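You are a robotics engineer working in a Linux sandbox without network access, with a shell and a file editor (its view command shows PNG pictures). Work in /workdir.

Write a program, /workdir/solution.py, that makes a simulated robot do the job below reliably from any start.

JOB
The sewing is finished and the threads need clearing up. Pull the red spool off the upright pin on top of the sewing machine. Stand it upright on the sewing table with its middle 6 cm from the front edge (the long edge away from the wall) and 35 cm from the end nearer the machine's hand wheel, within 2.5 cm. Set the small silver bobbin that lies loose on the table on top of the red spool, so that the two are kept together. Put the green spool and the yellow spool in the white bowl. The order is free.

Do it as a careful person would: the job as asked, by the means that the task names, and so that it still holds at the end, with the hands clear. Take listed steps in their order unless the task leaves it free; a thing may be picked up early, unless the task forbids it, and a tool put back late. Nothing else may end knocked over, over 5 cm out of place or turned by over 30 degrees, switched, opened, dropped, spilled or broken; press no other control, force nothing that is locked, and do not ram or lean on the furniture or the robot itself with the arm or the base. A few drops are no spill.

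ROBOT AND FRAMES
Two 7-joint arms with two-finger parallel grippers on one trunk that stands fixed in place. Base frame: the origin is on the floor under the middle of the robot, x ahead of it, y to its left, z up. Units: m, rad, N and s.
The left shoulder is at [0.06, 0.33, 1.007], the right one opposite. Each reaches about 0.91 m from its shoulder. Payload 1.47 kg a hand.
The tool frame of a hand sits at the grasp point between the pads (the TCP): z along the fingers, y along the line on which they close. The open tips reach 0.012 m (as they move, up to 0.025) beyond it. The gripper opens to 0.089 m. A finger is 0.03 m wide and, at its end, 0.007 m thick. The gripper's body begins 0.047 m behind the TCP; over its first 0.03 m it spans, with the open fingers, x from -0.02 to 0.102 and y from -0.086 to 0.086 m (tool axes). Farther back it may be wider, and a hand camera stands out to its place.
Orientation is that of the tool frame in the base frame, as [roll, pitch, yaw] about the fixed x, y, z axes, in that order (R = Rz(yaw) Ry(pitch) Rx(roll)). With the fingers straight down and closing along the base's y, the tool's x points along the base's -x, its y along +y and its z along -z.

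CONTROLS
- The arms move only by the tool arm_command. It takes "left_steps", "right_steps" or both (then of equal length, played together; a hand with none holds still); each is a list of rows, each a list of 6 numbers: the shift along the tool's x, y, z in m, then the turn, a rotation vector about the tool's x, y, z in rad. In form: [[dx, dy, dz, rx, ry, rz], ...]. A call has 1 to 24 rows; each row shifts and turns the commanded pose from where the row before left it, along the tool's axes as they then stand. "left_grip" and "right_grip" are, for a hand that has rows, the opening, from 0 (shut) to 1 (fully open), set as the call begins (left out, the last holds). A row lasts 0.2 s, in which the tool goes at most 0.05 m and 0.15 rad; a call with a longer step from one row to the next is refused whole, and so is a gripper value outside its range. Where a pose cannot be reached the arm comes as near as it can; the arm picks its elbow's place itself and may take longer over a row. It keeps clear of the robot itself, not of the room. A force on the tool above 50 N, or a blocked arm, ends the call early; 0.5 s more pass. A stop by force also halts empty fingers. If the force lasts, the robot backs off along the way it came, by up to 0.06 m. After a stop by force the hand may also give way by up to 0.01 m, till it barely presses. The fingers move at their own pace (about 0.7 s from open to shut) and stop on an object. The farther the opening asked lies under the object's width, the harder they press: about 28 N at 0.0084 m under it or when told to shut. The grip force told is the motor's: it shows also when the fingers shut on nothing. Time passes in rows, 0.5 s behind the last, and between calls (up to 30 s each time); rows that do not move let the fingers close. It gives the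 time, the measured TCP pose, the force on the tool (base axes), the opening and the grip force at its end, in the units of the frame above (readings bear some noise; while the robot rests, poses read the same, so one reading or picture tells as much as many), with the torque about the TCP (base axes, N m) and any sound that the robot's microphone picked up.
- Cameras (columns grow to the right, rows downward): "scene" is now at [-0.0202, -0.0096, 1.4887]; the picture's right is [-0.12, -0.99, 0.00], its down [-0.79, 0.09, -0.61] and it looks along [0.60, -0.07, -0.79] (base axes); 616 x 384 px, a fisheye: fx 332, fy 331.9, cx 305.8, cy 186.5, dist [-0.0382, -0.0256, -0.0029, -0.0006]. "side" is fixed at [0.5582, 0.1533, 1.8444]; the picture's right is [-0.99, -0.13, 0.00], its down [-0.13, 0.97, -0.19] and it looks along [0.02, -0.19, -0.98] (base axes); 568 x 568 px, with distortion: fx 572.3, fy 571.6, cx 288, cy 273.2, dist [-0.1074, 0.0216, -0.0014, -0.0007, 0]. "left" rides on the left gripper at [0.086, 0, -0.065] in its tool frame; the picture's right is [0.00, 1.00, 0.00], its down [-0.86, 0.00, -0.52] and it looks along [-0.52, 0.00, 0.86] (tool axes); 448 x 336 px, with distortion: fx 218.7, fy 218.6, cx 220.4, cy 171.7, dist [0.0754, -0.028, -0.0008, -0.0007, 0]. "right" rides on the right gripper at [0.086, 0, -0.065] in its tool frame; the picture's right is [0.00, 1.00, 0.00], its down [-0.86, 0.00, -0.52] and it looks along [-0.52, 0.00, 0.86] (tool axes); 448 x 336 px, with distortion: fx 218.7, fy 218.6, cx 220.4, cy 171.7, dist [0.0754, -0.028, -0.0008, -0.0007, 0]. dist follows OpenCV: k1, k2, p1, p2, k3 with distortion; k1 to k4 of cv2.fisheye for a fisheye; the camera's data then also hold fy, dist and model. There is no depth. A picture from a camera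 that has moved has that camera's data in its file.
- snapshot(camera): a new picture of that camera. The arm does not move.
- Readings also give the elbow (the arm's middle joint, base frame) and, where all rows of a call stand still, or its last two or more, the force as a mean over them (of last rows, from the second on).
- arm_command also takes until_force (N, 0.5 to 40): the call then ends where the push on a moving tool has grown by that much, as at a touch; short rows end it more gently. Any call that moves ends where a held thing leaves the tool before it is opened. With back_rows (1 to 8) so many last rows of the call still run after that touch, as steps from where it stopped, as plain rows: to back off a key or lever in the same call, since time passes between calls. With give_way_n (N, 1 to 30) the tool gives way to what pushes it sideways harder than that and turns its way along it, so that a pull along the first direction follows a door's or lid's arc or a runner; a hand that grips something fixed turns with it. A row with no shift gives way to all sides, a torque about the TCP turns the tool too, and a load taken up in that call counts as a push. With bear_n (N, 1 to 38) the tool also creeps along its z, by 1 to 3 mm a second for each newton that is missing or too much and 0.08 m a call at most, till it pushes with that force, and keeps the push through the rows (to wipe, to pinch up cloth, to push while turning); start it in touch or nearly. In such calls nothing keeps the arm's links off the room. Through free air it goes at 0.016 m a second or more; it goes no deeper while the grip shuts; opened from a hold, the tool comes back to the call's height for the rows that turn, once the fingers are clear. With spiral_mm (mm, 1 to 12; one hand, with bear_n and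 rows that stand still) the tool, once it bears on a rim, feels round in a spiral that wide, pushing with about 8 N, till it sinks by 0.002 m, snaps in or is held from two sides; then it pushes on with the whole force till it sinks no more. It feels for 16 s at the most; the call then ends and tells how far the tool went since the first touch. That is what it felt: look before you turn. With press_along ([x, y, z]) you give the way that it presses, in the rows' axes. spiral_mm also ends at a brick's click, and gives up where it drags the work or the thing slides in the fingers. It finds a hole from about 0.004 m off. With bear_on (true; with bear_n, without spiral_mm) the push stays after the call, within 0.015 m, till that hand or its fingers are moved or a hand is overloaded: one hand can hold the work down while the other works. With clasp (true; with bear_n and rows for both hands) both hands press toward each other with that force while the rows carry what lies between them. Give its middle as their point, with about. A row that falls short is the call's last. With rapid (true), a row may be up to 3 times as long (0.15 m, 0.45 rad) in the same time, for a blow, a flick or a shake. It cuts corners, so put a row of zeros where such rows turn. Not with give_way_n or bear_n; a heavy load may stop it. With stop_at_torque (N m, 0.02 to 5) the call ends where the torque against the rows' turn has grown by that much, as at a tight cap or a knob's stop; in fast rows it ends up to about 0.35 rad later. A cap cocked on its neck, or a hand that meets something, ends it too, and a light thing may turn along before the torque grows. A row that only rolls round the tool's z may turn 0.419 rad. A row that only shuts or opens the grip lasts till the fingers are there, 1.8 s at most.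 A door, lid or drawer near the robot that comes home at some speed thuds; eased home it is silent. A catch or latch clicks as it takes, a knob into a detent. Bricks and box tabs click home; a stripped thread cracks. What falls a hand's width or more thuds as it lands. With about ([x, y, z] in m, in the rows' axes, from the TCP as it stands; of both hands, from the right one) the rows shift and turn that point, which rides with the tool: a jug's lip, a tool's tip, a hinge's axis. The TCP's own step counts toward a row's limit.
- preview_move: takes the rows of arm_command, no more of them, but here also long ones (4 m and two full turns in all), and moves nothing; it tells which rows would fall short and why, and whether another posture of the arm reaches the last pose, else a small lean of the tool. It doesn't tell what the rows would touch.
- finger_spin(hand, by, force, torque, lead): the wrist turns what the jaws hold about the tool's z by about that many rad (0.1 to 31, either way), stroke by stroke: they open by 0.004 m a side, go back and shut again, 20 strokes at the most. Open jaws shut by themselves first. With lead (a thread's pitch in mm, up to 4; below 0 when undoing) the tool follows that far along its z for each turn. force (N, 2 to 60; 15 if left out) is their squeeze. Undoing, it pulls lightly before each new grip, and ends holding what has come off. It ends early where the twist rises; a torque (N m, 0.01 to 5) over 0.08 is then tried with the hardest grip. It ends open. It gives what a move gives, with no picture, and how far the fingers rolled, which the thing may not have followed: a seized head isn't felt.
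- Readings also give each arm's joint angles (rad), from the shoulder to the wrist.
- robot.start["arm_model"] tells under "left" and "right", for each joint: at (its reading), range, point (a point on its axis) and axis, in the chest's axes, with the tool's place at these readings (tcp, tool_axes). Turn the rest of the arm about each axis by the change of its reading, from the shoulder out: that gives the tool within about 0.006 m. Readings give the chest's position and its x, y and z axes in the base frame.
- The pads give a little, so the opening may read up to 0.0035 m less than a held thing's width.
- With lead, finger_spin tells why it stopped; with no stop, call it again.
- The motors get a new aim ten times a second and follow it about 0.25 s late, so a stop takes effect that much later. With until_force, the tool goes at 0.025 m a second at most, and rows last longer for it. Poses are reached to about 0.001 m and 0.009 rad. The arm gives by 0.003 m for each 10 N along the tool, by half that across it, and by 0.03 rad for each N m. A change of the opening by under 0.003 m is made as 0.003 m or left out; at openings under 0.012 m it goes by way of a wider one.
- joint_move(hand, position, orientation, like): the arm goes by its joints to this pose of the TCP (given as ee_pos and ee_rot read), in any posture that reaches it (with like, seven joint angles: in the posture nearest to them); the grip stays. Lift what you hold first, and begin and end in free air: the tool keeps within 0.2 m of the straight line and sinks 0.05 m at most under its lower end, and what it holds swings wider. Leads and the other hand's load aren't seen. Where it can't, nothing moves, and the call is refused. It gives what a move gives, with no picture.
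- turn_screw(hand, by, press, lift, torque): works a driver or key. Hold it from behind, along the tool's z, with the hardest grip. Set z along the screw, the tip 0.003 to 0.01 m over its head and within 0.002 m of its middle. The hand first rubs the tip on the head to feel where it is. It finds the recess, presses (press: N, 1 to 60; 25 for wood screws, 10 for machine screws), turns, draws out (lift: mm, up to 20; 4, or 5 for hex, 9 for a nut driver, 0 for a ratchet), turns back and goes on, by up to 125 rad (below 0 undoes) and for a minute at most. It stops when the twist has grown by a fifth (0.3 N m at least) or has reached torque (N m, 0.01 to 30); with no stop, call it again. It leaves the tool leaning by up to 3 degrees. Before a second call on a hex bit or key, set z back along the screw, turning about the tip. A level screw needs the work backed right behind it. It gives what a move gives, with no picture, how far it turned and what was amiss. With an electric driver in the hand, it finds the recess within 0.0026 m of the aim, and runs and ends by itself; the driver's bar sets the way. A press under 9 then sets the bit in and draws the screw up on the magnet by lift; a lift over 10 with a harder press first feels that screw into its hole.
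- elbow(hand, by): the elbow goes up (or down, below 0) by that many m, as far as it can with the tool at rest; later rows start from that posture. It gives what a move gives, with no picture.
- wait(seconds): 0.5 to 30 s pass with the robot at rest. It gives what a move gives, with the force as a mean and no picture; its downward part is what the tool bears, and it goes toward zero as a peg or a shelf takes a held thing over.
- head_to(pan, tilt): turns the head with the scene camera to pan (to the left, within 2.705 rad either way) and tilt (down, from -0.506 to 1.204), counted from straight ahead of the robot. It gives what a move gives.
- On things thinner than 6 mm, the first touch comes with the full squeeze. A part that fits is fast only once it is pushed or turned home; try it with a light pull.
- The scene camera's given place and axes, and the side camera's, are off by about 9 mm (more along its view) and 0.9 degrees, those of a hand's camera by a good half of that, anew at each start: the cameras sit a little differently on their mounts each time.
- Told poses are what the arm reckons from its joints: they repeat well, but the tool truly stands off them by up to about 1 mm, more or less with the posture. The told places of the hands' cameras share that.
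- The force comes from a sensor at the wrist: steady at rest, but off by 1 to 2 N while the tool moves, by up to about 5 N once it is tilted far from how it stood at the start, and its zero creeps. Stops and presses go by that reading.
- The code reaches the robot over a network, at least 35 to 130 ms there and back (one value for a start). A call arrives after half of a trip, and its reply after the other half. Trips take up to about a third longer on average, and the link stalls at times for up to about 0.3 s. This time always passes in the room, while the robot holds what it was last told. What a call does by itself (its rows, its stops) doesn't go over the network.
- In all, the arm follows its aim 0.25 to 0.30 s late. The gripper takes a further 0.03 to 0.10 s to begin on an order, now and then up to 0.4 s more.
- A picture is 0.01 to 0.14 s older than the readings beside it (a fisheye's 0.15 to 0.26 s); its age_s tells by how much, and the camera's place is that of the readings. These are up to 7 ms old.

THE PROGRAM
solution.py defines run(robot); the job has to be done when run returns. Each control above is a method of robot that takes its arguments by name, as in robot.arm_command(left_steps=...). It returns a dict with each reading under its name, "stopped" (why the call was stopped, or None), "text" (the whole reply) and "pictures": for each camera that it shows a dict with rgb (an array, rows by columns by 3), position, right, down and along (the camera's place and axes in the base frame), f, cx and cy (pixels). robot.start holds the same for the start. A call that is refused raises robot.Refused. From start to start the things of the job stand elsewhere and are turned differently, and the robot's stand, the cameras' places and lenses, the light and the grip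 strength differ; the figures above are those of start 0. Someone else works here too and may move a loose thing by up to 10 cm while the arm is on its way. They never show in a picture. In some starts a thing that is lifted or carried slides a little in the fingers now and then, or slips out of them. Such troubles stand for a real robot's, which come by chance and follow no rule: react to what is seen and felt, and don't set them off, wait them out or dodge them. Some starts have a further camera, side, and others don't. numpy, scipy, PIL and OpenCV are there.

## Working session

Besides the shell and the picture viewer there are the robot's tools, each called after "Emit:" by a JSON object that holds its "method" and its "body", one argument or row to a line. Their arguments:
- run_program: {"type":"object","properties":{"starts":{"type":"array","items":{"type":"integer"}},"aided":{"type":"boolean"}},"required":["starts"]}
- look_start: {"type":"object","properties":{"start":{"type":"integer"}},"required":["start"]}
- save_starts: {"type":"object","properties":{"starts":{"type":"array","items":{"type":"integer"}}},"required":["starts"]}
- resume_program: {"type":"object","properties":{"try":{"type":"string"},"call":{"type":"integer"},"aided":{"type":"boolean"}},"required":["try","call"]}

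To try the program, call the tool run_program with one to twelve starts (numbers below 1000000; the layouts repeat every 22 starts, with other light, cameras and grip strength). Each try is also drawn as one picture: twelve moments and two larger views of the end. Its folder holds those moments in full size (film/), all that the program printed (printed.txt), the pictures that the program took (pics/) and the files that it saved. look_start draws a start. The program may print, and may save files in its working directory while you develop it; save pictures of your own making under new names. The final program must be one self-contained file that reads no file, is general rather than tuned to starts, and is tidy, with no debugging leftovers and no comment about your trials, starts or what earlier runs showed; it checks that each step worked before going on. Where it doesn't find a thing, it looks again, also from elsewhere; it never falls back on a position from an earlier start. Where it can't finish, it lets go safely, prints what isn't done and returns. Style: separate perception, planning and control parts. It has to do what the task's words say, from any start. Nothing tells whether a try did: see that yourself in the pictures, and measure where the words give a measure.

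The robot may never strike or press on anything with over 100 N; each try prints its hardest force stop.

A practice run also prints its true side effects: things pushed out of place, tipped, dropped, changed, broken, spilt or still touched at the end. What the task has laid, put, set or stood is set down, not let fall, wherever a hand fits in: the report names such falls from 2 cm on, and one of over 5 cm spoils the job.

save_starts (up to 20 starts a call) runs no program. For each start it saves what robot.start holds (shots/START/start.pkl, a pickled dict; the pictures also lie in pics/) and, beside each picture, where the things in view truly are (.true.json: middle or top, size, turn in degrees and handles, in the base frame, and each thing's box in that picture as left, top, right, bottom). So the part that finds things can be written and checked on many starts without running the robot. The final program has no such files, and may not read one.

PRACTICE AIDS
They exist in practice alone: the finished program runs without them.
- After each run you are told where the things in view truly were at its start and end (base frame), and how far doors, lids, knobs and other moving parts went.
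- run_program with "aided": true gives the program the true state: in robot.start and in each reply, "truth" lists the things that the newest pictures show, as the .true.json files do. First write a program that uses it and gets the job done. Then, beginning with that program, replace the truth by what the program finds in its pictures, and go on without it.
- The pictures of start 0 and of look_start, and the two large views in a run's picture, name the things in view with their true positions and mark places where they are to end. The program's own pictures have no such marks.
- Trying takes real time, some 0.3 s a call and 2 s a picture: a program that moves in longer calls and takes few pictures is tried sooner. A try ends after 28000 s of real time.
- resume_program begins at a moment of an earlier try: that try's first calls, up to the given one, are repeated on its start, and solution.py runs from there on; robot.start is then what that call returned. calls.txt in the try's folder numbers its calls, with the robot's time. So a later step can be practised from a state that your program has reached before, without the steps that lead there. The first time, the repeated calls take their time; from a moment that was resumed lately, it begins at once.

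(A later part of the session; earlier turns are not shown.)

Emit:
{"method": "run_program", "body": {
  "starts": [2244,2245,2246,2247,2248,2249,2250,2251,2252,2253,2254]
}}

```text
start 2244: the program ran to its end; ended at 215 s after 192 calls; force stops 0; side effects: none; picture: runs/034_start2244/film.png
truly, at the start (base frame, m): thread spool middle [0.765, 0.06, 0.991], turned 0.0 degrees; sewing table middle [0.765, 0.17, 0.378], turned -90.0 degrees; bobbin middle [0.7, -0.093, 0.766], turned -95.0 degrees; thread spool middle [0.611, -0.269, 0.783], turned -127.0 degrees; batter bowl middle [0.582, 0.222, 0.794], turned -10.0 degrees; thread spool middle [0.54, -0.154, 0.783], turned -163.0 degrees
truly, at the end (base frame, m): thread spool middle [0.585, 0.041, 0.783], turned 6.0 degrees; sewing table middle [0.765, 0.17, 0.378], turned -90.0 degrees; bobbin middle [0.586, 0.043, 0.813], turned -110.0 degrees; thread spool middle [0.571, 0.211, 0.802], turned -97.0 degrees; batter bowl middle [0.582, 0.222, 0.794], turned -10.0 degrees; thread spool middle [0.594, 0.233, 0.804], turned -143.0 degrees; cloth patch middle [0.668, 0.528, 0.761], its own corners [[0.587, 0.609, 0.761], [0.588, 0.451, 0.761], [0.745, 0.449, 0.763], [0.744, 0.607, 0.761]], 100% lying open; top do key middle [0.684, 0.715, 0.915], slid to -0.0 (shut 0.0, open 0.007); high si key middle [0.684, 0.74, 0.915], slid to -0.0 (shut 0.0, open 0.007)
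truly, parts that move: top do key slides from 0 (shut) to 7 (open) mm: -0 at the start, -0 to -0 on the way, -0 at the end; high si key slides from 0 (shut) to 7 (open) mm: -0 at the start, -0 to -0 on the way, -0 at the end; sewing machine wheel turns from 0 (shut) to 360 (open) degrees: 0 at the start, 0 to 0 on the way, 0 at the end; upper right sewing drawer slides from 0 (shut) to 281 (open) mm: 0 at the start, 0 to 0 on the way, 0 at the end; bottom right notions cabinet drawer slides from 0 (shut) to 125 (open) mm: 0 at the start, 0 to 0 on the way, 0 at the end; third right notions cabinet drawer slides from 0 (shut) to 125 (open) mm: 0 at the start, 0 to 0 on the way, 0 at the end; bottom third notions cabinet drawer slides from 0 (shut) to 125 (open) mm: 0 at the start, 0 to 0 on the way, 0 at the end; lower right sewing drawer slides from 0 (shut) to 281 (open) mm: 0 at the start, 0 to 0 on the way, 0 at the end
Done.

start 2245: the program ran to its end; ended at 192 s after 182 calls; force stops 0; side effects: none; picture: runs/034_start2245/film.png
truly, at the start (base frame, m): thread spool middle [0.765, 0.01, 0.991], turned 0.0 degrees; sewing table middle [0.765, 0.12, 0.378], turned -90.0 degrees; bobbin middle [0.576, -0.149, 0.766], turned -169.0 degrees; thread spool middle [0.646, -0.176, 0.783], turned -118.0 degrees; batter bowl middle [0.584, 0.24, 0.794], turned 96.0 degrees; thread spool middle [0.769, -0.303, 0.783], turned -22.0 degrees
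truly, at the end (base frame, m): thread spool middle [0.586, -0.01, 0.783], turned 6.0 degrees; sewing table middle [0.765, 0.12, 0.378], turned -90.0 degrees; bobbin middle [0.586, -0.01, 0.813], turned -157.0 degrees; thread spool middle [0.597, 0.253, 0.802], turned -97.0 degrees; batter bowl middle [0.584, 0.24, 0.794], turned 96.0 degrees; thread spool middle [0.572, 0.226, 0.802], turned 13.0 degrees; top do key middle [0.684, 0.665, 0.915], slid to -0.0 (shut 0.0, open 0.007); cloth patch middle [0.668, 0.478, 0.761], its own corners [[0.587, 0.559, 0.761], [0.588, 0.401, 0.761], [0.745, 0.399, 0.763], [0.744, 0.557, 0.761]], 100% lying open; high si key middle [0.684, 0.69, 0.915], slid to -0.0 (shut 0.0, open 0.007); high la key middle [0.684, 0.715, 0.915], slid to -0.0 (shut 0.0, open 0.007)
truly, parts that move: top do key slides from 0 (shut) to 7 (open) mm: -0 at the start, -0 to -0 on the way, -0 at the end; high si key slides from 0 (shut) to 7 (open) mm: -0 at the start, -0 to -0 on the way, -0 at the end; high la key slides from 0 (shut) to 7 (open) mm: -0 at the start, -0 to -0 on the way, -0 at the end; sewing machine wheel turns from 0 (shut) to 360 (open) degrees: 0 at the start, 0 to 0 on the way, 0 at the end; upper right sewing drawer slides from 0 (shut) to 281 (open) mm: 0 at the start, 0 to 0 on the way, 0 at the end; bottom right notions cabinet drawer slides from 0 (shut) to 125 (open) mm: 0 at the start, 0 to 0 on the way, 0 at the end; third right notions cabinet drawer slides from 0 (shut) to 125 (open) mm: 0 at the start, 0 to 0 on the way, 0 at the end; bottom third notions cabinet drawer slides from 0 (shut) to 125 (open) mm: 0 at the start, 0 to 0 on the way, 0 at the end
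Done.

start 2246: the program ran to its end; ended at 205 s after 194 calls; force stops 0; side effects: none; picture: runs/034_start2246/film.png
truly, at the start (base frame, m): thread spool middle [0.765, 0.06, 0.991], turned 0.0 degrees; sewing table middle [0.765, 0.17, 0.378], turned -90.0 degrees; bobbin middle [0.734, -0.127, 0.766], turned 134.0 degrees; thread spool middle [0.693, -0.178, 0.783], turned 99.0 degrees; batter bowl middle [0.591, 0.173, 0.794], turned -159.0 degrees; thread spool middle [0.57, -0.28, 0.783], turned 12.0 degrees
truly, at the end (base frame, m): thread spool middle [0.586, 0.04, 0.783], turned 6.0 degrees; sewing table middle [0.765, 0.17, 0.378], turned -90.0 degrees; bobbin middle [0.586, 0.04, 0.813], turned 153.0 degrees; thread spool middle [0.578, 0.16, 0.802], turned 128.0 degrees; batter bowl middle [0.59, 0.172, 0.794], turned -159.0 degrees; thread spool middle [0.605, 0.183, 0.802], turned 38.0 degrees; cloth patch middle [0.668, 0.528, 0.761], its own corners [[0.587, 0.609, 0.761], [0.588, 0.451, 0.761], [0.745, 0.449, 0.763], [0.744, 0.607, 0.761]], 100% lying open; top do key middle [0.684, 0.715, 0.915], slid to -0.0 (shut 0.0, open 0.007)
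truly, parts that move: top do key slides from 0 (shut) to 7 (open) mm: -0 at the start, -0 to -0 on the way, -0 at the end; sewing machine wheel turns from 0 (shut) to 360 (open) degrees: 0 at the start, 0 to 0 on the way, 0 at the end; upper right sewing drawer slides from 0 (shut) to 281 (open) mm: 0 at the start, 0 to 0 on the way, 0 at the end; bottom right notions cabinet drawer slides from 0 (shut) to 125 (open) mm: 0 at the start, 0 to 0 on the way, 0 at the end; third right notions cabinet drawer slides from 0 (shut) to 125 (open) mm: 0 at the start, 0 to 0 on the way, 0 at the end; bottom third notions cabinet drawer slides from 0 (shut) to 125 (open) mm: 0 at the start, 0 to 0 on the way, 0 at the end; lower right sewing drawer slides from 0 (shut) to 281 (open) mm: 0 at the start, 0 to 0 on the way, 0 at the end; presser foot lever slides from 0 (shut) to 20 (open) mm: 0 at the start, 0 to 0 on the way, 0 at the end
Done.

start 2247: the program ran to its end; ended at 207 s after 186 calls; force stops 0; side effects: none; picture: runs/034_start2247/film.png
truly, at the start (base frame, m): thread spool middle [0.765, 0.06, 0.991], turned 0.0 degrees; sewing table middle [0.765, 0.17, 0.378], turned -90.0 degrees; bobbin middle [0.662, 0.062, 0.766], turned 78.0 degrees; thread spool middle [0.706, -0.221, 0.783], turned 37.0 degrees; batter bowl middle [0.607, 0.248, 0.794], turned 88.0 degrees; thread spool middle [0.692, -0.127, 0.783], turned -23.0 degrees
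truly, at the end (base frame, m): thread spool middle [0.586, 0.041, 0.783], turned 6.0 degrees; sewing table middle [0.765, 0.17, 0.378], turned -90.0 degrees; bobbin middle [0.586, 0.041, 0.813], turned 91.0 degrees; thread spool middle [0.595, 0.236, 0.802], turned 63.0 degrees; batter bowl middle [0.607, 0.248, 0.794], turned 88.0 degrees; thread spool middle [0.62, 0.262, 0.802], turned 7.0 degrees; cloth patch middle [0.668, 0.528, 0.761], its own corners [[0.587, 0.609, 0.761], [0.588, 0.451, 0.761], [0.745, 0.449, 0.763], [0.744, 0.607, 0.761]], 100% lying open; top do key middle [0.684, 0.715, 0.915], slid to -0.0 (shut 0.0, open 0.007); high si key middle [0.684, 0.74, 0.915], slid to -0.0 (shut 0.0, open 0.007)
truly, parts that move: top do key slides from 0 (shut) to 7 (open) mm: -0 at the start, -0 to -0 on the way, -0 at the end; high si key slides from 0 (shut) to 7 (open) mm: -0 at the start, -0 to -0 on the way, -0 at the end; sewing machine wheel turns from 0 (shut) to 360 (open) degrees: 0 at the start, 0 to 0 on the way, 0 at the end; upper right sewing drawer slides from 0 (shut) to 281 (open) mm: 0 at the start, 0 to 0 on the way, 0 at the end; bottom right notions cabinet drawer slides from 0 (shut) to 125 (open) mm: 0 at the start, 0 to 0 on the way, 0 at the end; third right notions cabinet drawer slides from 0 (shut) to 125 (open) mm: 0 at the start, 0 to 0 on the way, 0 at the end; bottom third notions cabinet drawer slides from 0 (shut) to 125 (open) mm: 0 at the start, 0 to 0 on the way, 0 at the end; lower right sewing drawer slides from 0 (shut) to 281 (open) mm: 0 at the start, 0 to 0 on the way, 0 at the end
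Done.

start 2248: the program ran to its end; ended at 226 s after 200 calls; force stops 0; side effects: none; picture: runs/034_start2248/film.png
truly, at the start (base frame, m): thread spool middle [0.765, 0.06, 0.991], turned 0.0 degrees; sewing table middle [0.765, 0.17, 0.378], turned -90.0 degrees; bobbin middle [0.645, -0.168, 0.766], turned -167.0 degrees; thread spool middle [0.583, -0.219, 0.783], turned -166.0 degrees; batter bowl middle [0.612, 0.233, 0.794], turned -178.0 degrees; thread spool middle [0.672, -0.108, 0.783], turned 130.0 degrees
truly, at the end (base frame, m): thread spool middle [0.585, 0.04, 0.783], turned 6.0 degrees; sewing table middle [0.765, 0.17, 0.378], turned -90.0 degrees; bobbin middle [0.585, 0.039, 0.813], turned -135.0 degrees; thread spool middle [0.623, 0.245, 0.803], turned -142.0 degrees; batter bowl middle [0.612, 0.233, 0.794], turned -178.0 degrees; thread spool middle [0.6, 0.22, 0.802], turned -175.0 degrees; cloth patch middle [0.668, 0.528, 0.761], its own corners [[0.587, 0.609, 0.761], [0.588, 0.451, 0.761], [0.745, 0.449, 0.763], [0.744, 0.607, 0.761]], 100% lying open; top do key middle [0.684, 0.715, 0.915], slid to -0.0 (shut 0.0, open 0.007)
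truly, parts that move: top do key slides from 0 (shut) to 7 (open) mm: -0 at the start, -0 to -0 on the way, -0 at the end; high si key slides from 0 (shut) to 7 (open) mm: -0 at the start, -0 to -0 on the way, -0 at the end; sewing machine wheel turns from 0 (shut) to 360 (open) degrees: 0 at the start, 0 to 0 on the way, 0 at the end; upper right sewing drawer slides from 0 (shut) to 281 (open) mm: 0 at the start, 0 to 0 on the way, 0 at the end; bottom right notions cabinet drawer slides from 0 (shut) to 125 (open) mm: 0 at the start, 0 to 0 on the way, 0 at the end; third right notions cabinet drawer slides from 0 (shut) to 125 (open) mm: 0 at the start, 0 to 0 on the way, 0 at the end; bottom third notions cabinet drawer slides from 0 (shut) to 125 (open) mm: 0 at the start, 0 to 0 on the way, 0 at the end; lower right sewing drawer slides from 0 (shut) to 281 (open) mm: 0 at the start, 0 to 0 on the way, 0 at the end
Done.

start 2249: the program ran to its end; ended at 238 s after 213 calls; force stops 0; side effects: none; picture: runs/034_start2249/film.png
truly, at the start (base frame, m): thread spool middle [0.765, 0.11, 0.991], turned 0.0 degrees; sewing table middle [0.765, 0.22, 0.378], turned -90.0 degrees; bobbin middle [0.746, -0.232, 0.766], turned -44.0 degrees; thread spool middle [0.723, -0.058, 0.783], turned -45.0 degrees; batter bowl middle [0.597, 0.253, 0.794], turned 41.0 degrees; thread spool middle [0.546, 0.011, 0.783], turned -15.0 degrees
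truly, at the end (base frame, m): thread spool middle [0.586, 0.09, 0.783], turned 7.0 degrees; sewing table middle [0.765, 0.22, 0.378], turned -90.0 degrees; bobbin middle [0.587, 0.088, 0.813], turned -13.0 degrees; thread spool middle [0.579, 0.255, 0.805], turned -55.0 degrees; batter bowl middle [0.597, 0.253, 0.794], turned 41.0 degrees; thread spool middle [0.614, 0.25, 0.802], turned 10.0 degrees; needle bar middle [0.765, 0.32, 0.826], slid to 0.0 (shut 0.0, open 0.021); cloth patch middle [0.668, 0.578, 0.761], its own corners [[0.587, 0.659, 0.761], [0.588, 0.501, 0.761], [0.745, 0.499, 0.763], [0.744, 0.657, 0.761]], 100% lying open; presser foot lever middle [0.782, 0.328, 0.822], slid to 0.0 (shut 0.0, open 0.02)
truly, parts that move: presser foot lever slides from 0 (shut) to 20 (open) mm: 0 at the start, 0 to 0 on the way, 0 at the end; sewing machine wheel turns from 0 (shut) to 360 (open) degrees: 0 at the start, 0 to 0 on the way, 0 at the end; upper right sewing drawer slides from 0 (shut) to 281 (open) mm: 0 at the start, 0 to 0 on the way, 0 at the end; bottom right notions cabinet drawer slides from 0 (shut) to 125 (open) mm: 0 at the start, 0 to 0 on the way, 0 at the end; third right notions cabinet drawer slides from 0 (shut) to 125 (open) mm: 0 at the start, 0 to 0 on the way, 0 at the end; bottom third notions cabinet drawer slides from 0 (shut) to 125 (open) mm: 0 at the start, 0 to 0 on the way, 0 at the end; lower right sewing drawer slides from 0 (shut) to 281 (open) mm: 0 at the start, 0 to 0 on the way, 0 at the end; needle bar slides from 0 (shut) to 21 (open) mm: 0 at the start, 0 to 0 on the way, 0 at the end
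Done.

start 2250: the program ran to its end; ended at 193 s after 175 calls; force stops 0; side effects: none; picture: runs/034_start2250/film.png
truly, at the start (base frame, m): thread spool middle [0.815, 0.01, 0.991], turned 0.0 degrees; sewing table middle [0.815, 0.12, 0.378], turned -90.0 degrees; bobbin middle [0.749, -0.338, 0.766], turned -133.0 degrees; thread spool middle [0.667, -0.098, 0.783], turned -141.0 degrees; batter bowl middle [0.65, 0.156, 0.794], turned -123.0 degrees; thread spool middle [0.783, -0.203, 0.783], turned 77.0 degrees
truly, at the end (base frame, m): thread spool middle [0.636, -0.01, 0.783], turned 4.0 degrees; sewing table middle [0.815, 0.12, 0.378], turned -90.0 degrees; bobbin middle [0.636, -0.01, 0.813], turned -106.0 degrees; thread spool middle [0.664, 0.168, 0.802], turned -115.0 degrees; batter bowl middle [0.65, 0.156, 0.794], turned -123.0 degrees; thread spool middle [0.637, 0.144, 0.802], turned 116.0 degrees; top do key middle [0.734, 0.665, 0.915], slid to -0.0 (shut 0.0, open 0.007); cloth patch middle [0.718, 0.478, 0.761], its own corners [[0.637, 0.559, 0.761], [0.638, 0.401, 0.761], [0.795, 0.399, 0.763], [0.794, 0.557, 0.761]], 100% lying open
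truly, parts that move: top do key slides from 0 (shut) to 7 (open) mm: -0 at the start, -0 to -0 on the way, -0 at the end; high si key slides from 0 (shut) to 7 (open) mm: -0 at the start, -0 to -0 on the way, -0 at the end; sewing machine wheel turns from 0 (shut) to 360 (open) degrees: 0 at the start, 0 to 0 on the way, 0 at the end; upper right sewing drawer slides from 0 (shut) to 281 (open) mm: 0 at the start, 0 to 0 on the way, 0 at the end; bottom right notions cabinet drawer slides from 0 (shut) to 125 (open) mm: 0 at the start, 0 to 0 on the way, 0 at the end; third right notions cabinet drawer slides from 0 (shut) to 125 (open) mm: 0 at the start, 0 to 0 on the way, 0 at the end; bottom third notions cabinet drawer slides from 0 (shut) to 125 (open) mm: 0 at the start, 0 to 0 on the way, 0 at the end; lower right sewing drawer slides from 0 (shut) to 281 (open) mm: 0 at the start, 0 to 0 on the way, 0 at the end
Done.

start 2251: the program ran to its end; ended at 191 s after 175 calls; force stops 0; side effects: none; picture: runs/034_start2251/film.png
truly, at the start (base frame, m): thread spool middle [0.765, 0.06, 0.991], turned 0.0 degrees; sewing table middle [0.765, 0.17, 0.378], turned -90.0 degrees; bobbin middle [0.587, 0.091, 0.766], turned 85.0 degrees; thread spool middle [0.654, -0.131, 0.783], turned -148.0 degrees; batter bowl middle [0.61, 0.2, 0.794], turned 0.0 degrees; thread spool middle [0.688, -0.279, 0.783], turned 117.0 degrees
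truly, at the end (base frame, m): thread spool middle [0.585, 0.041, 0.783], turned 8.0 degrees; sewing table middle [0.765, 0.17, 0.378], turned -90.0 degrees; bobbin middle [0.584, 0.043, 0.813], turned 42.0 degrees; thread spool middle [0.622, 0.213, 0.802], turned -123.0 degrees; batter bowl middle [0.61, 0.2, 0.794], turned 0.0 degrees; thread spool middle [0.598, 0.188, 0.802], turned 146.0 degrees; cloth patch middle [0.668, 0.528, 0.761], its own corners [[0.587, 0.609, 0.761], [0.588, 0.451, 0.761], [0.745, 0.449, 0.763], [0.744, 0.607, 0.761]], 100% lying open; top do key middle [0.684, 0.715, 0.915], slid to -0.0 (shut 0.0, open 0.007)
truly, parts that move: top do key slides from 0 (shut) to 7 (open) mm: -0 at the start, -0 to -0 on the way, -0 at the end; high si key slides from 0 (shut) to 7 (open) mm: -0 at the start, -0 to -0 on the way, -0 at the end; sewing machine wheel turns from 0 (shut) to 360 (open) degrees: 0 at the start, 0 to 0 on the way, 0 at the end; upper right sewing drawer slides from 0 (shut) to 281 (open) mm: 0 at the start, 0 to 0 on the way, 0 at the end; bottom right notions cabinet drawer slides from 0 (shut) to 125 (open) mm: 0 at the start, 0 to 0 on the way, 0 at the end; third right notions cabinet drawer slides from 0 (shut) to 125 (open) mm: 0 at the start, 0 to 0 on the way, 0 at the end; bottom third notions cabinet drawer slides from 0 (shut) to 125 (open) mm: 0 at the start, 0 to 0 on the way, 0 at the end; second right notions cabinet drawer slides from 0 (shut) to 125 (open) mm: 0 at the start, 0 to 0 on the way, 0 at the end
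Done.

start 2252: the program ran to its end; ended at 240 s after 226 calls; force stops 0; side effects: none; picture: runs/034_start2252/film.png
truly, at the start (base frame, m): thread spool middle [0.815, 0.11, 0.991], turned 0.0 degrees; sewing table middle [0.815, 0.22, 0.378], turned -90.0 degrees; bobbin middle [0.586, -0.187, 0.766], turned 115.0 degrees; thread spool middle [0.789, -0.161, 0.783], turned -37.0 degrees; batter bowl middle [0.631, 0.216, 0.794], turned 176.0 degrees; thread spool middle [0.819, -0.062, 0.783], turned 4.0 degrees
truly, at the end (base frame, m): thread spool middle [0.637, 0.089, 0.783], turned 24.0 degrees; sewing table middle [0.815, 0.22, 0.378], turned -90.0 degrees; bobbin middle [0.636, 0.09, 0.813], turned 135.0 degrees; thread spool middle [0.644, 0.226, 0.802], turned -4.0 degrees; batter bowl middle [0.631, 0.216, 0.794], turned 176.0 degrees; thread spool middle [0.618, 0.204, 0.805], turned 28.0 degrees
truly, parts that move: sewing machine wheel turns from 0 (shut) to 360 (open) degrees: 0 at the start, 0 to 0 on the way, 0 at the end; upper right sewing drawer slides from 0 (shut) to 281 (open) mm: 0 at the start, 0 to 0 on the way, 0 at the end; bottom right notions cabinet drawer slides from 0 (shut) to 125 (open) mm: 0 at the start, 0 to 0 on the way, 0 at the end; third right notions cabinet drawer slides from 0 (shut) to 125 (open) mm: 0 at the start, 0 to 0 on the way, 0 at the end; lower right sewing drawer slides from 0 (shut) to 281 (open) mm: 0 at the start, 0 to 0 on the way, 0 at the end; presser foot lever slides from 0 (shut) to 20 (open) mm: 0 at the start, 0 to 0 on the way, 0 at the end; needle bar slides from 0 (shut) to 21 (open) mm: 0 at the start, 0 to 0 on the way, 0 at the end; bottom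 third notions cabinet drawer slides from 0 (shut) to 125 (open) mm: 0 at the start, 0 to 0 on the way, 0 at the end
Done.

start 2253: the program ran to its end; ended at 250 s after 210 calls; force stops 0; side effects: none; picture: runs/034_start2253/film.png
truly, at the start (base frame, m): thread spool middle [0.765, 0.11, 0.991], turned 0.0 degrees; sewing table middle [0.765, 0.22, 0.378], turned -90.0 degrees; bobbin middle [0.626, -0.069, 0.766], turned 60.0 degrees; thread spool middle [0.555, -0.201, 0.783], turned -95.0 degrees; batter bowl middle [0.615, 0.239, 0.794], turned 78.0 degrees; thread spool middle [0.716, -0.124, 0.783], turned 28.0 degrees
truly, at the end (base frame, m): thread spool middle [0.586, 0.09, 0.783], turned 8.0 degrees; sewing table middle [0.765, 0.22, 0.378], turned -90.0 degrees; bobbin middle [0.586, 0.091, 0.813], turned 74.0 degrees; thread spool middle [0.632, 0.235, 0.802], turned -68.0 degrees; batter bowl middle [0.615, 0.239, 0.794], turned 78.0 degrees; thread spool middle [0.597, 0.242, 0.805], turned 43.0 degrees; needle bar middle [0.765, 0.32, 0.826], slid to 0.0 (shut 0.0, open 0.021); cloth patch middle [0.668, 0.578, 0.761], its own corners [[0.587, 0.659, 0.761], [0.588, 0.501, 0.761], [0.745, 0.499, 0.763], [0.744, 0.657, 0.761]], 100% lying open; presser foot lever middle [0.782, 0.328, 0.822], slid to 0.0 (shut 0.0, open 0.02)
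truly, parts that move: presser foot lever slides from 0 (shut) to 20 (open) mm: 0 at the start, 0 to 0 on the way, 0 at the end; sewing machine wheel turns from 0 (shut) to 360 (open) degrees: 0 at the start, 0 to 0 on the way, 0 at the end; upper right sewing drawer slides from 0 (shut) to 281 (open) mm: 0 at the start, 0 to 0 on the way, 0 at the end; bottom right notions cabinet drawer slides from 0 (shut) to 125 (open) mm: 0 at the start, 0 to 0 on the way, 0 at the end; third right notions cabinet drawer slides from 0 (shut) to 125 (open) mm: 0 at the start, 0 to 0 on the way, 0 at the end; bottom third notions cabinet drawer slides from 0 (shut) to 125 (open) mm: 0 at the start, 0 to 0 on the way, 0 at the end; lower right sewing drawer slides from 0 (shut) to 281 (open) mm: 0 at the start, 0 to 0 on the way, 0 at the end; needle bar slides from 0 (shut) to 21 (open) mm: 0 at the start, 0 to 0 on the way, 0 at the end
Done.

start 2254: the program ran to its end; ended at 200 s after 185 calls; force stops 0; side effects: none; picture: runs/034_start2254/film.png
truly, at the start (base frame, m): thread spool middle [0.765, 0.06, 0.991], turned 0.0 degrees; sewing table middle [0.765, 0.17, 0.378], turned -90.0 degrees; bobbin middle [0.632, -0.028, 0.766], turned -80.0 degrees; thread spool middle [0.698, -0.117, 0.783], turned 1.0 degrees; batter bowl middle [0.611, 0.175, 0.794], turned 155.0 degrees; thread spool middle [0.788, -0.269, 0.783], turned -140.0 degrees
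truly, at the end (base frame, m): thread spool middle [0.585, 0.039, 0.783], turned 7.0 degrees; sewing table middle [0.765, 0.17, 0.378], turned -90.0 degrees; bobbin middle [0.585, 0.038, 0.813], turned -73.0 degrees; thread spool middle [0.624, 0.185, 0.802], turned 35.0 degrees; batter bowl middle [0.611, 0.175, 0.794], turned 155.0 degrees; thread spool middle [0.599, 0.163, 0.802], turned -102.0 degrees; cloth patch middle [0.668, 0.528, 0.761], its own corners [[0.587, 0.609, 0.761], [0.588, 0.451, 0.761], [0.745, 0.449, 0.763], [0.744, 0.607, 0.761]], 100% lying open; top do key middle [0.684, 0.715, 0.915], slid to -0.0 (shut 0.0, open 0.007); high si key middle [0.684, 0.74, 0.915], slid to -0.0 (shut 0.0, open 0.007)
truly, parts that move: top do key slides from 0 (shut) to 7 (open) mm: -0 at the start, -0 to -0 on the way, -0 at the end; high si key slides from 0 (shut) to 7 (open) mm: -0 at the start, -0 to -0 on the way, -0 at the end; sewing machine wheel turns from 0 (shut) to 360 (open) degrees: 0 at the start, 0 to 0 on the way, 0 at the end; upper right sewing drawer slides from 0 (shut) to 281 (open) mm: 0 at the start, 0 to 0 on the way, 0 at the end; bottom right notions cabinet drawer slides from 0 (shut) to 125 (open) mm: 0 at the start, 0 to 0 on the way, 0 at the end; third right notions cabinet drawer slides from 0 (shut) to 125 (open) mm: 0 at the start, 0 to 0 on the way, 0 at the end; bottom third notions cabinet drawer slides from 0 (shut) to 125 (open) mm: 0 at the start, 0 to 0 on the way, 0 at the end; lower right sewing drawer slides from 0 (shut) to 281 (open) mm: 0 at the start, 0 to 0 on the way, 0 at the end
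Done.
```

Emit:
{"method": "run_program", "body": {
  "starts": [2255,2256,2257,2258,2259,2260,2261,2262,2263,2264,2265]
}}

```text
start 2255: the program ran to its end; ended at 219 s after 204 calls; force stops 0; side effects: none; picture: runs/035_start2255/film.png
truly, at the start (base frame, m): thread spool middle [0.765, 0.06, 0.991], turned 0.0 degrees; sewing table middle [0.765, 0.17, 0.378], turned -90.0 degrees; bobbin middle [0.706, -0.255, 0.766], turned 4.0 degrees; thread spool middle [0.618, 0.107, 0.783], turned 21.0 degrees; batter bowl middle [0.595, 0.283, 0.794], turned 16.0 degrees; thread spool middle [0.74, -0.172, 0.783], turned -1.0 degrees
truly, at the end (base frame, m): thread spool middle [0.585, 0.039, 0.783], turned 7.0 degrees; sewing table middle [0.765, 0.17, 0.378], turned -90.0 degrees; bobbin middle [0.584, 0.039, 0.813], turned 33.0 degrees; thread spool middle [0.613, 0.283, 0.802], turned 38.0 degrees; batter bowl middle [0.595, 0.283, 0.794], turned 16.0 degrees; thread spool middle [0.578, 0.278, 0.802], turned 6.0 degrees; cloth patch middle [0.668, 0.528, 0.761], its own corners [[0.587, 0.609, 0.761], [0.588, 0.451, 0.761], [0.745, 0.449, 0.763], [0.744, 0.607, 0.761]], 100% lying open; needle bar middle [0.765, 0.27, 0.826], slid to 0.0 (shut 0.0, open 0.021)
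truly, parts that move: top do key slides from 0 (shut) to 7 (open) mm: -0 at the start, -0 to -0 on the way, -0 at the end; sewing machine wheel turns from 0 (shut) to 360 (open) degrees: 0 at the start, 0 to 0 on the way, 0 at the end; upper right sewing drawer slides from 0 (shut) to 281 (open) mm: 0 at the start, 0 to 0 on the way, 0 at the end; bottom right notions cabinet drawer slides from 0 (shut) to 125 (open) mm: 0 at the start, 0 to 0 on the way, 0 at the end; third right notions cabinet drawer slides from 0 (shut) to 125 (open) mm: 0 at the start, 0 to 0 on the way, 0 at the end; bottom third notions cabinet drawer slides from 0 (shut) to 125 (open) mm: 0 at the start, 0 to 0 on the way, 0 at the end; second right notions cabinet drawer slides from 0 (shut) to 125 (open) mm: 0 at the start, 0 to 0 on the way, 0 at the end; lower right sewing drawer slides from 0 (shut) to 281 (open) mm: 0 at the start, 0 to 0 on the way, 0 at the end
Done.

start 2256: the program ran to its end; ended at 207 s after 190 calls; force stops 0; side effects: none; picture: runs/035_start2256/film.png
truly, at the start (base frame, m): thread spool middle [0.815, 0.01, 0.991], turned 0.0 degrees; sewing table middle [0.815, 0.12, 0.378], turned -90.0 degrees; bobbin middle [0.591, -0.171, 0.766], turned -97.0 degrees; thread spool middle [0.651, -0.164, 0.783], turned 124.0 degrees; batter bowl middle [0.637, 0.154, 0.794], turned -6.0 degrees; thread spool middle [0.648, -0.225, 0.783], turned -45.0 degrees
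truly, at the end (base frame, m): thread spool middle [0.635, -0.01, 0.783], turned 5.0 degrees; sewing table middle [0.815, 0.12, 0.378], turned -90.0 degrees; bobbin middle [0.635, -0.011, 0.813], turned -85.0 degrees; thread spool middle [0.624, 0.144, 0.802], turned 148.0 degrees; batter bowl middle [0.637, 0.154, 0.794], turned -6.0 degrees; thread spool middle [0.649, 0.165, 0.802], turned -66.0 degrees; top do key middle [0.734, 0.665, 0.915], slid to -0.0 (shut 0.0, open 0.007); cloth patch middle [0.718, 0.478, 0.761], its own corners [[0.637, 0.559, 0.761], [0.638, 0.401, 0.761], [0.795, 0.399, 0.763], [0.794, 0.557, 0.761]], 100% lying open; high si key middle [0.734, 0.69, 0.915], slid to -0.0 (shut 0.0, open 0.007)
truly, parts that move: top do key slides from 0 (shut) to 7 (open) mm: -0 at the start, -0 to -0 on the way, -0 at the end; high si key slides from 0 (shut) to 7 (open) mm: -0 at the start, -0 to -0 on the way, -0 at the end; sewing machine wheel turns from 0 (shut) to 360 (open) degrees: 0 at the start, 0 to 0 on the way, 0 at the end; upper right sewing drawer slides from 0 (shut) to 281 (open) mm: 0 at the start, 0 to 0 on the way, 0 at the end; bottom right notions cabinet drawer slides from 0 (shut) to 125 (open) mm: 0 at the start, 0 to 0 on the way, 0 at the end; third right notions cabinet drawer slides from 0 (shut) to 125 (open) mm: 0 at the start, 0 to 0 on the way, 0 at the end; bottom third notions cabinet drawer slides from 0 (shut) to 125 (open) mm: 0 at the start, 0 to 0 on the way, 0 at the end; lower right sewing drawer slides from 0 (shut) to 281 (open) mm: 0 at the start, 0 to 0 on the way, 0 at the end
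Done.

start 2257: the program ran to its end; ended at 195 s after 172 calls; force stops 0; side effects: none; picture: runs/035_start2257/film.png
truly, at the start (base frame, m): thread spool middle [0.815, 0.06, 0.991], turned 0.0 degrees; sewing table middle [0.815, 0.17, 0.378], turned -90.0 degrees; bobbin middle [0.607, -0.105, 0.766], turned 6.0 degrees; thread spool middle [0.687, -0.066, 0.783], turned 16.0 degrees; batter bowl middle [0.653, 0.157, 0.794], turned -22.0 degrees; thread spool middle [0.739, -0.215, 0.783], turned 142.0 degrees
truly, at the end (base frame, m): thread spool middle [0.635, 0.041, 0.783], turned 6.0 degrees; sewing table middle [0.815, 0.17, 0.378], turned -90.0 degrees; bobbin middle [0.633, 0.043, 0.813], turned 18.0 degrees; thread spool middle [0.666, 0.17, 0.802], turned 32.0 degrees; batter bowl middle [0.653, 0.157, 0.794], turned -22.0 degrees; thread spool middle [0.639, 0.147, 0.802], turned 172.0 degrees
truly, parts that move: sewing machine wheel turns from 0 (shut) to 360 (open) degrees: 0 at the start, 0 to 0 on the way, 0 at the end; upper right sewing drawer slides from 0 (shut) to 281 (open) mm: 0 at the start, 0 to 0 on the way, 0 at the end; bottom right notions cabinet drawer slides from 0 (shut) to 125 (open) mm: 0 at the start, 0 to 0 on the way, 0 at the end; third right notions cabinet drawer slides from 0 (shut) to 125 (open) mm: 0 at the start, 0 to 0 on the way, 0 at the end; bottom third notions cabinet drawer slides from 0 (shut) to 125 (open) mm: 0 at the start, 0 to 0 on the way, 0 at the end; lower right sewing drawer slides from 0 (shut) to 281 (open) mm: 0 at the start, 0 to 0 on the way, 0 at the end; presser foot lever slides from 0 (shut) to 20 (open) mm: 0 at the start, 0 to 0 on the way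, 0 at the end; needle bar slides from 0 (shut) to 21 (open) mm: 0 at the start, 0 to 0 on the way, 0 at the end
Done.

start 2258: the program ran to its end; ended at 204 s after 189 calls; force stops 0; side effects: none; picture: runs/035_start2258/film.png
truly, at the start (base frame, m): thread spool middle [0.815, 0.06, 0.991], turned 0.0 degrees; sewing table middle [0.815, 0.17, 0.378], turned -90.0 degrees; bobbin middle [0.772, -0.286, 0.766], turned -47.0 degrees; thread spool middle [0.617, -0.082, 0.783], turned -23.0 degrees; batter bowl middle [0.672, 0.143, 0.794], turned 83.0 degrees; thread spool middle [0.7, -0.233, 0.783], turned 73.0 degrees
truly, at the end (base frame, m): thread spool middle [0.637, 0.042, 0.783], turned 21.0 degrees; sewing table middle [0.815, 0.17, 0.378], turned -90.0 degrees; bobbin middle [0.638, 0.043, 0.813], turned 5.0 degrees; thread spool middle [0.687, 0.153, 0.802], turned -9.0 degrees; batter bowl middle [0.672, 0.143, 0.794], turned 83.0 degrees; thread spool middle [0.659, 0.133, 0.802], turned 101.0 degrees
truly, parts that move: sewing machine wheel turns from 0 (shut) to 360 (open) degrees: 0 at the start, 0 to 0 on the way, 0 at the end; upper right sewing drawer slides from 0 (shut) to 281 (open) mm: 0 at the start, 0 to 0 on the way, 0 at the end; bottom right notions cabinet drawer slides from 0 (shut) to 125 (open) mm: 0 at the start, 0 to 0 on the way, 0 at the end; third right notions cabinet drawer slides from 0 (shut) to 125 (open) mm: 0 at the start, 0 to 0 on the way, 0 at the end; lower right sewing drawer slides from 0 (shut) to 281 (open) mm: 0 at the start, 0 to 0 on the way, 0 at the end; presser foot lever slides from 0 (shut) to 20 (open) mm: 0 at the start, 0 to 0 on the way, 0 at the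 end; bottom third notions cabinet drawer slides from 0 (shut) to 125 (open) mm: 0 at the start, 0 to 0 on the way, 0 at the end; needle bar slides from 0 (shut) to 21 (open) mm: 0 at the start, 0 to 0 on the way, 0 at the end
Done.

start 2259: the program ran to its end; ended at 247 s after 220 calls; force stops 0; side effects: none; picture: runs/035_start2259/film.png
truly, at the start (base frame, m): thread spool middle [0.765, 0.06, 0.991], turned 0.0 degrees; sewing table middle [0.765, 0.17, 0.378], turned -90.0 degrees; bobbin middle [0.658, -0.192, 0.766], turned 19.0 degrees; thread spool middle [0.59, -0.206, 0.783], turned -109.0 degrees; batter bowl middle [0.594, 0.151, 0.794], turned -17.0 degrees; thread spool middle [0.566, -0.297, 0.783], turned 79.0 degrees
truly, at the end (base frame, m): thread spool middle [0.585, 0.039, 0.783], turned 38.0 degrees; sewing table middle [0.765, 0.17, 0.378], turned -90.0 degrees; bobbin middle [0.587, 0.039, 0.813], turned 46.0 degrees; thread spool middle [0.608, 0.139, 0.802], turned -79.0 degrees; batter bowl middle [0.594, 0.151, 0.794], turned -17.0 degrees; thread spool middle [0.578, 0.16, 0.805], turned 92.0 degrees; cloth patch middle [0.668, 0.528, 0.761], its own corners [[0.587, 0.609, 0.761], [0.588, 0.451, 0.761], [0.745, 0.449, 0.763], [0.744, 0.607, 0.761]], 100% lying open; top do key middle [0.684, 0.715, 0.915], slid to -0.0 (shut 0.0, open 0.007); needle bar middle [0.765, 0.27, 0.826], slid to 0.0 (shut 0.0, open 0.021)
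truly, parts that move: top do key slides from 0 (shut) to 7 (open) mm: -0 at the start, -0 to -0 on the way, -0 at the end; sewing machine wheel turns from 0 (shut) to 360 (open) degrees: 0 at the start, 0 to 0 on the way, 0 at the end; upper right sewing drawer slides from 0 (shut) to 281 (open) mm: 0 at the start, 0 to 0 on the way, 0 at the end; bottom right notions cabinet drawer slides from 0 (shut) to 125 (open) mm: 0 at the start, 0 to 0 on the way, 0 at the end; third right notions cabinet drawer slides from 0 (shut) to 125 (open) mm: 0 at the start, 0 to 0 on the way, 0 at the end; bottom third notions cabinet drawer slides from 0 (shut) to 125 (open) mm: 0 at the start, 0 to 0 on the way, 0 at the end; lower right sewing drawer slides from 0 (shut) to 281 (open) mm: 0 at the start, 0 to 0 on the way, 0 at the end; presser foot lever slides from 0 (shut) to 20 (open) mm: 0 at the start, 0 to 0 on the way, 0 at the end
Done.

start 2260: the program ran to its end; ended at 244 s after 222 calls; force stops 0; side effects: none; picture: runs/035_start2260/film.png
truly, at the start (base frame, m): thread spool middle [0.765, 0.01, 0.991], turned 0.0 degrees; sewing table middle [0.765, 0.12, 0.378], turned -90.0 degrees; bobbin middle [0.629, -0.035, 0.766], turned -168.0 degrees; thread spool middle [0.745, -0.141, 0.783], turned -82.0 degrees; batter bowl middle [0.618, 0.289, 0.794], turned 77.0 degrees; thread spool middle [0.792, -0.332, 0.783], turned 162.0 degrees
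truly, at the end (base frame, m): thread spool middle [0.586, -0.01, 0.783], turned -9.0 degrees; sewing table middle [0.765, 0.12, 0.378], turned -90.0 degrees; bobbin middle [0.586, -0.009, 0.813], turned -168.0 degrees; thread spool middle [0.621, 0.299, 0.803], turned -81.0 degrees; batter bowl middle [0.617, 0.288, 0.794], turned 78.0 degrees; thread spool middle [0.603, 0.275, 0.805], turned -157.0 degrees; top do key middle [0.684, 0.665, 0.915], slid to -0.0 (shut 0.0, open 0.007); cloth patch middle [0.668, 0.478, 0.761], its own corners [[0.587, 0.559, 0.761], [0.588, 0.401, 0.761], [0.745, 0.399, 0.763], [0.744, 0.557, 0.761]], 100% lying open; high si key middle [0.684, 0.69, 0.915], slid to -0.0 (shut 0.0, open 0.007)
truly, parts that move: top do key slides from 0 (shut) to 7 (open) mm: -0 at the start, -0 to -0 on the way, -0 at the end; high si key slides from 0 (shut) to 7 (open) mm: -0 at the start, -0 to -0 on the way, -0 at the end; high la key slides from 0 (shut) to 7 (open) mm: -0 at the start, -0 to -0 on the way, -0 at the end; high sol key slides from 0 (shut) to 7 (open) mm: -0 at the start, -0 to -0 on the way, -0 at the end; sewing machine wheel turns from 0 (shut) to 360 (open) degrees: 0 at the start, 0 to 0 on the way, 0 at the end; upper right sewing drawer slides from 0 (shut) to 281 (open) mm: 0 at the start, 0 to 0 on the way, 0 at the end; bottom right notions cabinet drawer slides from 0 (shut) to 125 (open) mm: 0 at the start, 0 to 0 on the way, 0 at the end; third right notions cabinet drawer slides from 0 (shut) to 125 (open) mm: 0 at the start, 0 to 0 on the way, 0 at the end
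Done.

start 2261: the program ran to its end; ended at 353 s after 332 calls; force stops 0; side effects: none; picture: runs/035_start2261/film.png
truly, at the start (base frame, m): thread spool middle [0.815, 0.06, 0.991], turned 0.0 degrees; sewing table middle [0.815, 0.17, 0.378], turned -90.0 degrees; bobbin middle [0.588, -0.177, 0.766], turned 177.0 degrees; thread spool middle [0.607, -0.228, 0.783], turned 95.0 degrees; batter bowl middle [0.633, 0.163, 0.794], turned -88.0 degrees; thread spool middle [0.783, -0.114, 0.783], turned 174.0 degrees
truly, at the end (base frame, m): thread spool middle [0.636, 0.041, 0.783], turned 5.0 degrees; sewing table middle [0.815, 0.17, 0.378], turned -90.0 degrees; bobbin middle [0.636, 0.039, 0.813], turned 78.0 degrees; thread spool middle [0.647, 0.173, 0.802], turned 122.0 degrees; batter bowl middle [0.633, 0.163, 0.794], turned -88.0 degrees; thread spool middle [0.62, 0.15, 0.805], turned -163.0 degrees
truly, parts that move: sewing machine wheel turns from 0 (shut) to 360 (open) degrees: 0 at the start, 0 to 0 on the way, 0 at the end; upper right sewing drawer slides from 0 (shut) to 281 (open) mm: 0 at the start, 0 to 0 on the way, 0 at the end; bottom right notions cabinet drawer slides from 0 (shut) to 125 (open) mm: 0 at the start, 0 to 0 on the way, 0 at the end; third right notions cabinet drawer slides from 0 (shut) to 125 (open) mm: 0 at the start, 0 to 0 on the way, 0 at the end; bottom third notions cabinet drawer slides from 0 (shut) to 125 (open) mm: 0 at the start, 0 to 0 on the way, 0 at the end; lower right sewing drawer slides from 0 (shut) to 281 (open) mm: 0 at the start, 0 to 0 on the way, 0 at the end; presser foot lever slides from 0 (shut) to 20 (open) mm: 0 at the start, 0 to 0 on the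 way, 0 at the end; needle bar slides from 0 (shut) to 21 (open) mm: 0 at the start, 0 to 0 on the way, 0 at the end
Starting over: the load slipped out of the right hand.
Starting over: the bobbin could not be set down.
Done.

start 2262: the program ran to its end; ended at 295 s after 285 calls; force stops 0; side effects: none; picture: runs/035_start2262/film.png
truly, at the start (base frame, m): thread spool middle [0.815, 0.06, 0.991], turned 0.0 degrees; sewing table middle [0.815, 0.17, 0.378], turned -90.0 degrees; bobbin middle [0.708, -0.28, 0.766], turned 170.0 degrees; thread spool middle [0.8, -0.119, 0.783], turned -102.0 degrees; batter bowl middle [0.664, 0.223, 0.794], turned -174.0 degrees; thread spool middle [0.823, -0.266, 0.783], turned -60.0 degrees
truly, at the end (base frame, m): thread spool middle [0.636, 0.04, 0.783], turned 6.0 degrees; sewing table middle [0.815, 0.17, 0.378], turned -90.0 degrees; bobbin middle [0.637, 0.039, 0.813], turned 43.0 degrees; thread spool middle [0.679, 0.236, 0.802], turned -74.0 degrees; batter bowl middle [0.664, 0.223, 0.794], turned -174.0 degrees; thread spool middle [0.657, 0.213, 0.802], turned 121.0 degrees
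truly, parts that move: sewing machine wheel turns from 0 (shut) to 360 (open) degrees: 0 at the start, 0 to 0 on the way, 0 at the end; upper right sewing drawer slides from 0 (shut) to 281 (open) mm: 0 at the start, 0 to 0 on the way, 0 at the end; bottom right notions cabinet drawer slides from 0 (shut) to 125 (open) mm: 0 at the start, 0 to 0 on the way, 0 at the end; third right notions cabinet drawer slides from 0 (shut) to 125 (open) mm: 0 at the start, 0 to 0 on the way, 0 at the end; bottom third notions cabinet drawer slides from 0 (shut) to 125 (open) mm: 0 at the start, 0 to 0 on the way, 0 at the end; second right notions cabinet drawer slides from 0 (shut) to 125 (open) mm: 0 at the start, 0 to 0 on the way, 0 at the end; third third notions cabinet drawer slides from 0 (shut) to 125 (open) mm: 0 at the start, 0 to 0 on the way, 0 at the end; lower right sewing drawer slides from 0 (shut) to 281 (open) mm: 0 at the start, 0 to 0 on the way, 0 at the end
Starting over: the load slipped out of the right hand.
Starting over: the load slipped out of the left hand.
Starting over: the load slipped out of the right hand.
Done.

start 2263: the program ran to its end; ended at 276 s after 233 calls; force stops 0; side effects: none; picture: runs/035_start2263/film.png
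truly, at the start (base frame, m): thread spool middle [0.815, 0.01, 0.991], turned 0.0 degrees; sewing table middle [0.815, 0.12, 0.378], turned -90.0 degrees; bobbin middle [0.732, -0.317, 0.766], turned 43.0 degrees; thread spool middle [0.701, -0.034, 0.783], turned 2.0 degrees; batter bowl middle [0.648, 0.23, 0.794], turned 165.0 degrees; thread spool middle [0.699, -0.155, 0.783], turned -151.0 degrees
truly, at the end (base frame, m): thread spool middle [0.636, -0.01, 0.783], turned 4.0 degrees; sewing table middle [0.815, 0.12, 0.378], turned -90.0 degrees; bobbin middle [0.636, -0.011, 0.813], turned 71.0 degrees; thread spool middle [0.667, 0.214, 0.806], turned -5.0 degrees; batter bowl middle [0.65, 0.229, 0.794], turned 166.0 degrees; thread spool middle [0.655, 0.237, 0.793], turned -50.0 degrees; cloth patch middle [0.718, 0.478, 0.761], its own corners [[0.637, 0.559, 0.761], [0.638, 0.401, 0.761], [0.795, 0.399, 0.763], [0.794, 0.557, 0.761]], 100% lying open
truly, parts that move: top do key slides from 0 (shut) to 7 (open) mm: -0 at the start, -0 to -0 on the way, -0 at the end; high si key slides from 0 (shut) to 7 (open) mm: -0 at the start, -0 to -0 on the way, -0 at the end; sewing machine wheel turns from 0 (shut) to 360 (open) degrees: 0 at the start, 0 to 0 on the way, 0 at the end; upper right sewing drawer slides from 0 (shut) to 281 (open) mm: 0 at the start, 0 to 0 on the way, 0 at the end; bottom right notions cabinet drawer slides from 0 (shut) to 125 (open) mm: 0 at the start, 0 to 0 on the way, 0 at the end; third right notions cabinet drawer slides from 0 (shut) to 125 (open) mm: 0 at the start, 0 to 0 on the way, 0 at the end; bottom third notions cabinet drawer slides from 0 (shut) to 125 (open) mm: 0 at the start, 0 to 0 on the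 way, 0 at the end; lower right sewing drawer slides from 0 (shut) to 281 (open) mm: 0 at the start, 0 to 0 on the way, 0 at the end
Starting over: the load slipped out of the right hand.
Done.

start 2264: the program ran to its end; ended at 274 s after 231 calls; force stops 0; side effects: none; picture: runs/035_start2264/film.png
truly, at the start (base frame, m): thread spool middle [0.765, 0.06, 0.991], turned 0.0 degrees; sewing table middle [0.765, 0.17, 0.378], turned -90.0 degrees; bobbin middle [0.79, -0.237, 0.766], turned 4.0 degrees; thread spool middle [0.668, -0.103, 0.783], turned -88.0 degrees; batter bowl middle [0.591, 0.261, 0.794], turned -46.0 degrees; thread spool middle [0.705, -0.263, 0.783], turned -16.0 degrees
truly, at the end (base frame, m): thread spool middle [0.584, 0.04, 0.783], turned 7.0 degrees; sewing table middle [0.765, 0.17, 0.378], turned -90.0 degrees; bobbin middle [0.584, 0.04, 0.813], turned 32.0 degrees; thread spool middle [0.6, 0.273, 0.802], turned -65.0 degrees; batter bowl middle [0.59, 0.261, 0.794], turned -45.0 degrees; thread spool middle [0.575, 0.26, 0.792], turned 12.0 degrees; cloth patch middle [0.668, 0.528, 0.761], its own corners [[0.587, 0.609, 0.761], [0.588, 0.451, 0.761], [0.745, 0.449, 0.763], [0.744, 0.607, 0.761]], 100% lying open; top do key middle [0.684, 0.715, 0.915], slid to -0.0 (shut 0.0, open 0.007)
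truly, parts that move: top do key slides from 0 (shut) to 7 (open) mm: -0 at the start, -0 to -0 on the way, -0 at the end; high si key slides from 0 (shut) to 7 (open) mm: -0 at the start, -0 to -0 on the way, -0 at the end; sewing machine wheel turns from 0 (shut) to 360 (open) degrees: 0 at the start, 0 to 0 on the way, 0 at the end; upper right sewing drawer slides from 0 (shut) to 281 (open) mm: 0 at the start, 0 to 0 on the way, 0 at the end; bottom right notions cabinet drawer slides from 0 (shut) to 125 (open) mm: 0 at the start, 0 to 0 on the way, 0 at the end; third right notions cabinet drawer slides from 0 (shut) to 125 (open) mm: 0 at the start, 0 to 0 on the way, 0 at the end; bottom third notions cabinet drawer slides from 0 (shut) to 125 (open) mm: 0 at the start, 0 to 0 on the way, 0 at the end; second right notions cabinet drawer slides from 0 (shut) to 125 (open) mm: 0 at the start, 0 to 0 on the way, 0 at the end
Starting over: the load slipped out of the right hand.
Done.

start 2265: the program ran to its end; ended at 187 s after 178 calls; force stops 0; side effects: none; picture: runs/035_start2265/film.png
truly, at the start (base frame, m): thread spool middle [0.765, 0.01, 0.991], turned 0.0 degrees; sewing table middle [0.765, 0.12, 0.378], turned -90.0 degrees; bobbin middle [0.739, -0.255, 0.766], turned -119.0 degrees; thread spool middle [0.637, -0.092, 0.783], turned -15.0 degrees; batter bowl middle [0.596, 0.12, 0.794], turned -110.0 degrees; thread spool middle [0.689, -0.278, 0.783], turned -111.0 degrees
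truly, at the end (base frame, m): thread spool middle [0.585, -0.01, 0.783], turned 5.0 degrees; sewing table middle [0.765, 0.12, 0.378], turned -90.0 degrees; bobbin middle [0.586, -0.009, 0.813], turned -86.0 degrees; thread spool middle [0.61, 0.132, 0.802], turned 2.0 degrees; batter bowl middle [0.596, 0.12, 0.794], turned -109.0 degrees; thread spool middle [0.583, 0.109, 0.802], turned -86.0 degrees; top do key middle [0.684, 0.665, 0.915], slid to -0.0 (shut 0.0, open 0.007); cloth patch middle [0.668, 0.478, 0.761], its own corners [[0.587, 0.559, 0.761], [0.588, 0.401, 0.761], [0.745, 0.399, 0.763], [0.744, 0.557, 0.761]], 100% lying open; high si key middle [0.684, 0.69, 0.915], slid to -0.0 (shut 0.0, open 0.007); high la key middle [0.684, 0.715, 0.915], slid to -0.0 (shut 0.0, open 0.007)
truly, parts that move: top do key slides from 0 (shut) to 7 (open) mm: -0 at the start, -0 to -0 on the way, -0 at the end; high si key slides from 0 (shut) to 7 (open) mm: -0 at the start, -0 to -0 on the way, -0 at the end; high la key slides from 0 (shut) to 7 (open) mm: -0 at the start, -0 to -0 on the way, -0 at the end; high sol key slides from 0 (shut) to 7 (open) mm: -0 at the start, -0 to -0 on the way, -0 at the end; sewing machine wheel turns from 0 (shut) to 360 (open) degrees: 0 at the start, 0 to 0 on the way, 0 at the end; upper right sewing drawer slides from 0 (shut) to 281 (open) mm: 0 at the start, 0 to 0 on the way, 0 at the end; bottom right notions cabinet drawer slides from 0 (shut) to 125 (open) mm: 0 at the start, 0 to 0 on the way, 0 at the end; third right notions cabinet drawer slides from 0 (shut) to 125 (open) mm: 0 at the start, 0 to 0 on the way, 0 at the end
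Done.
```

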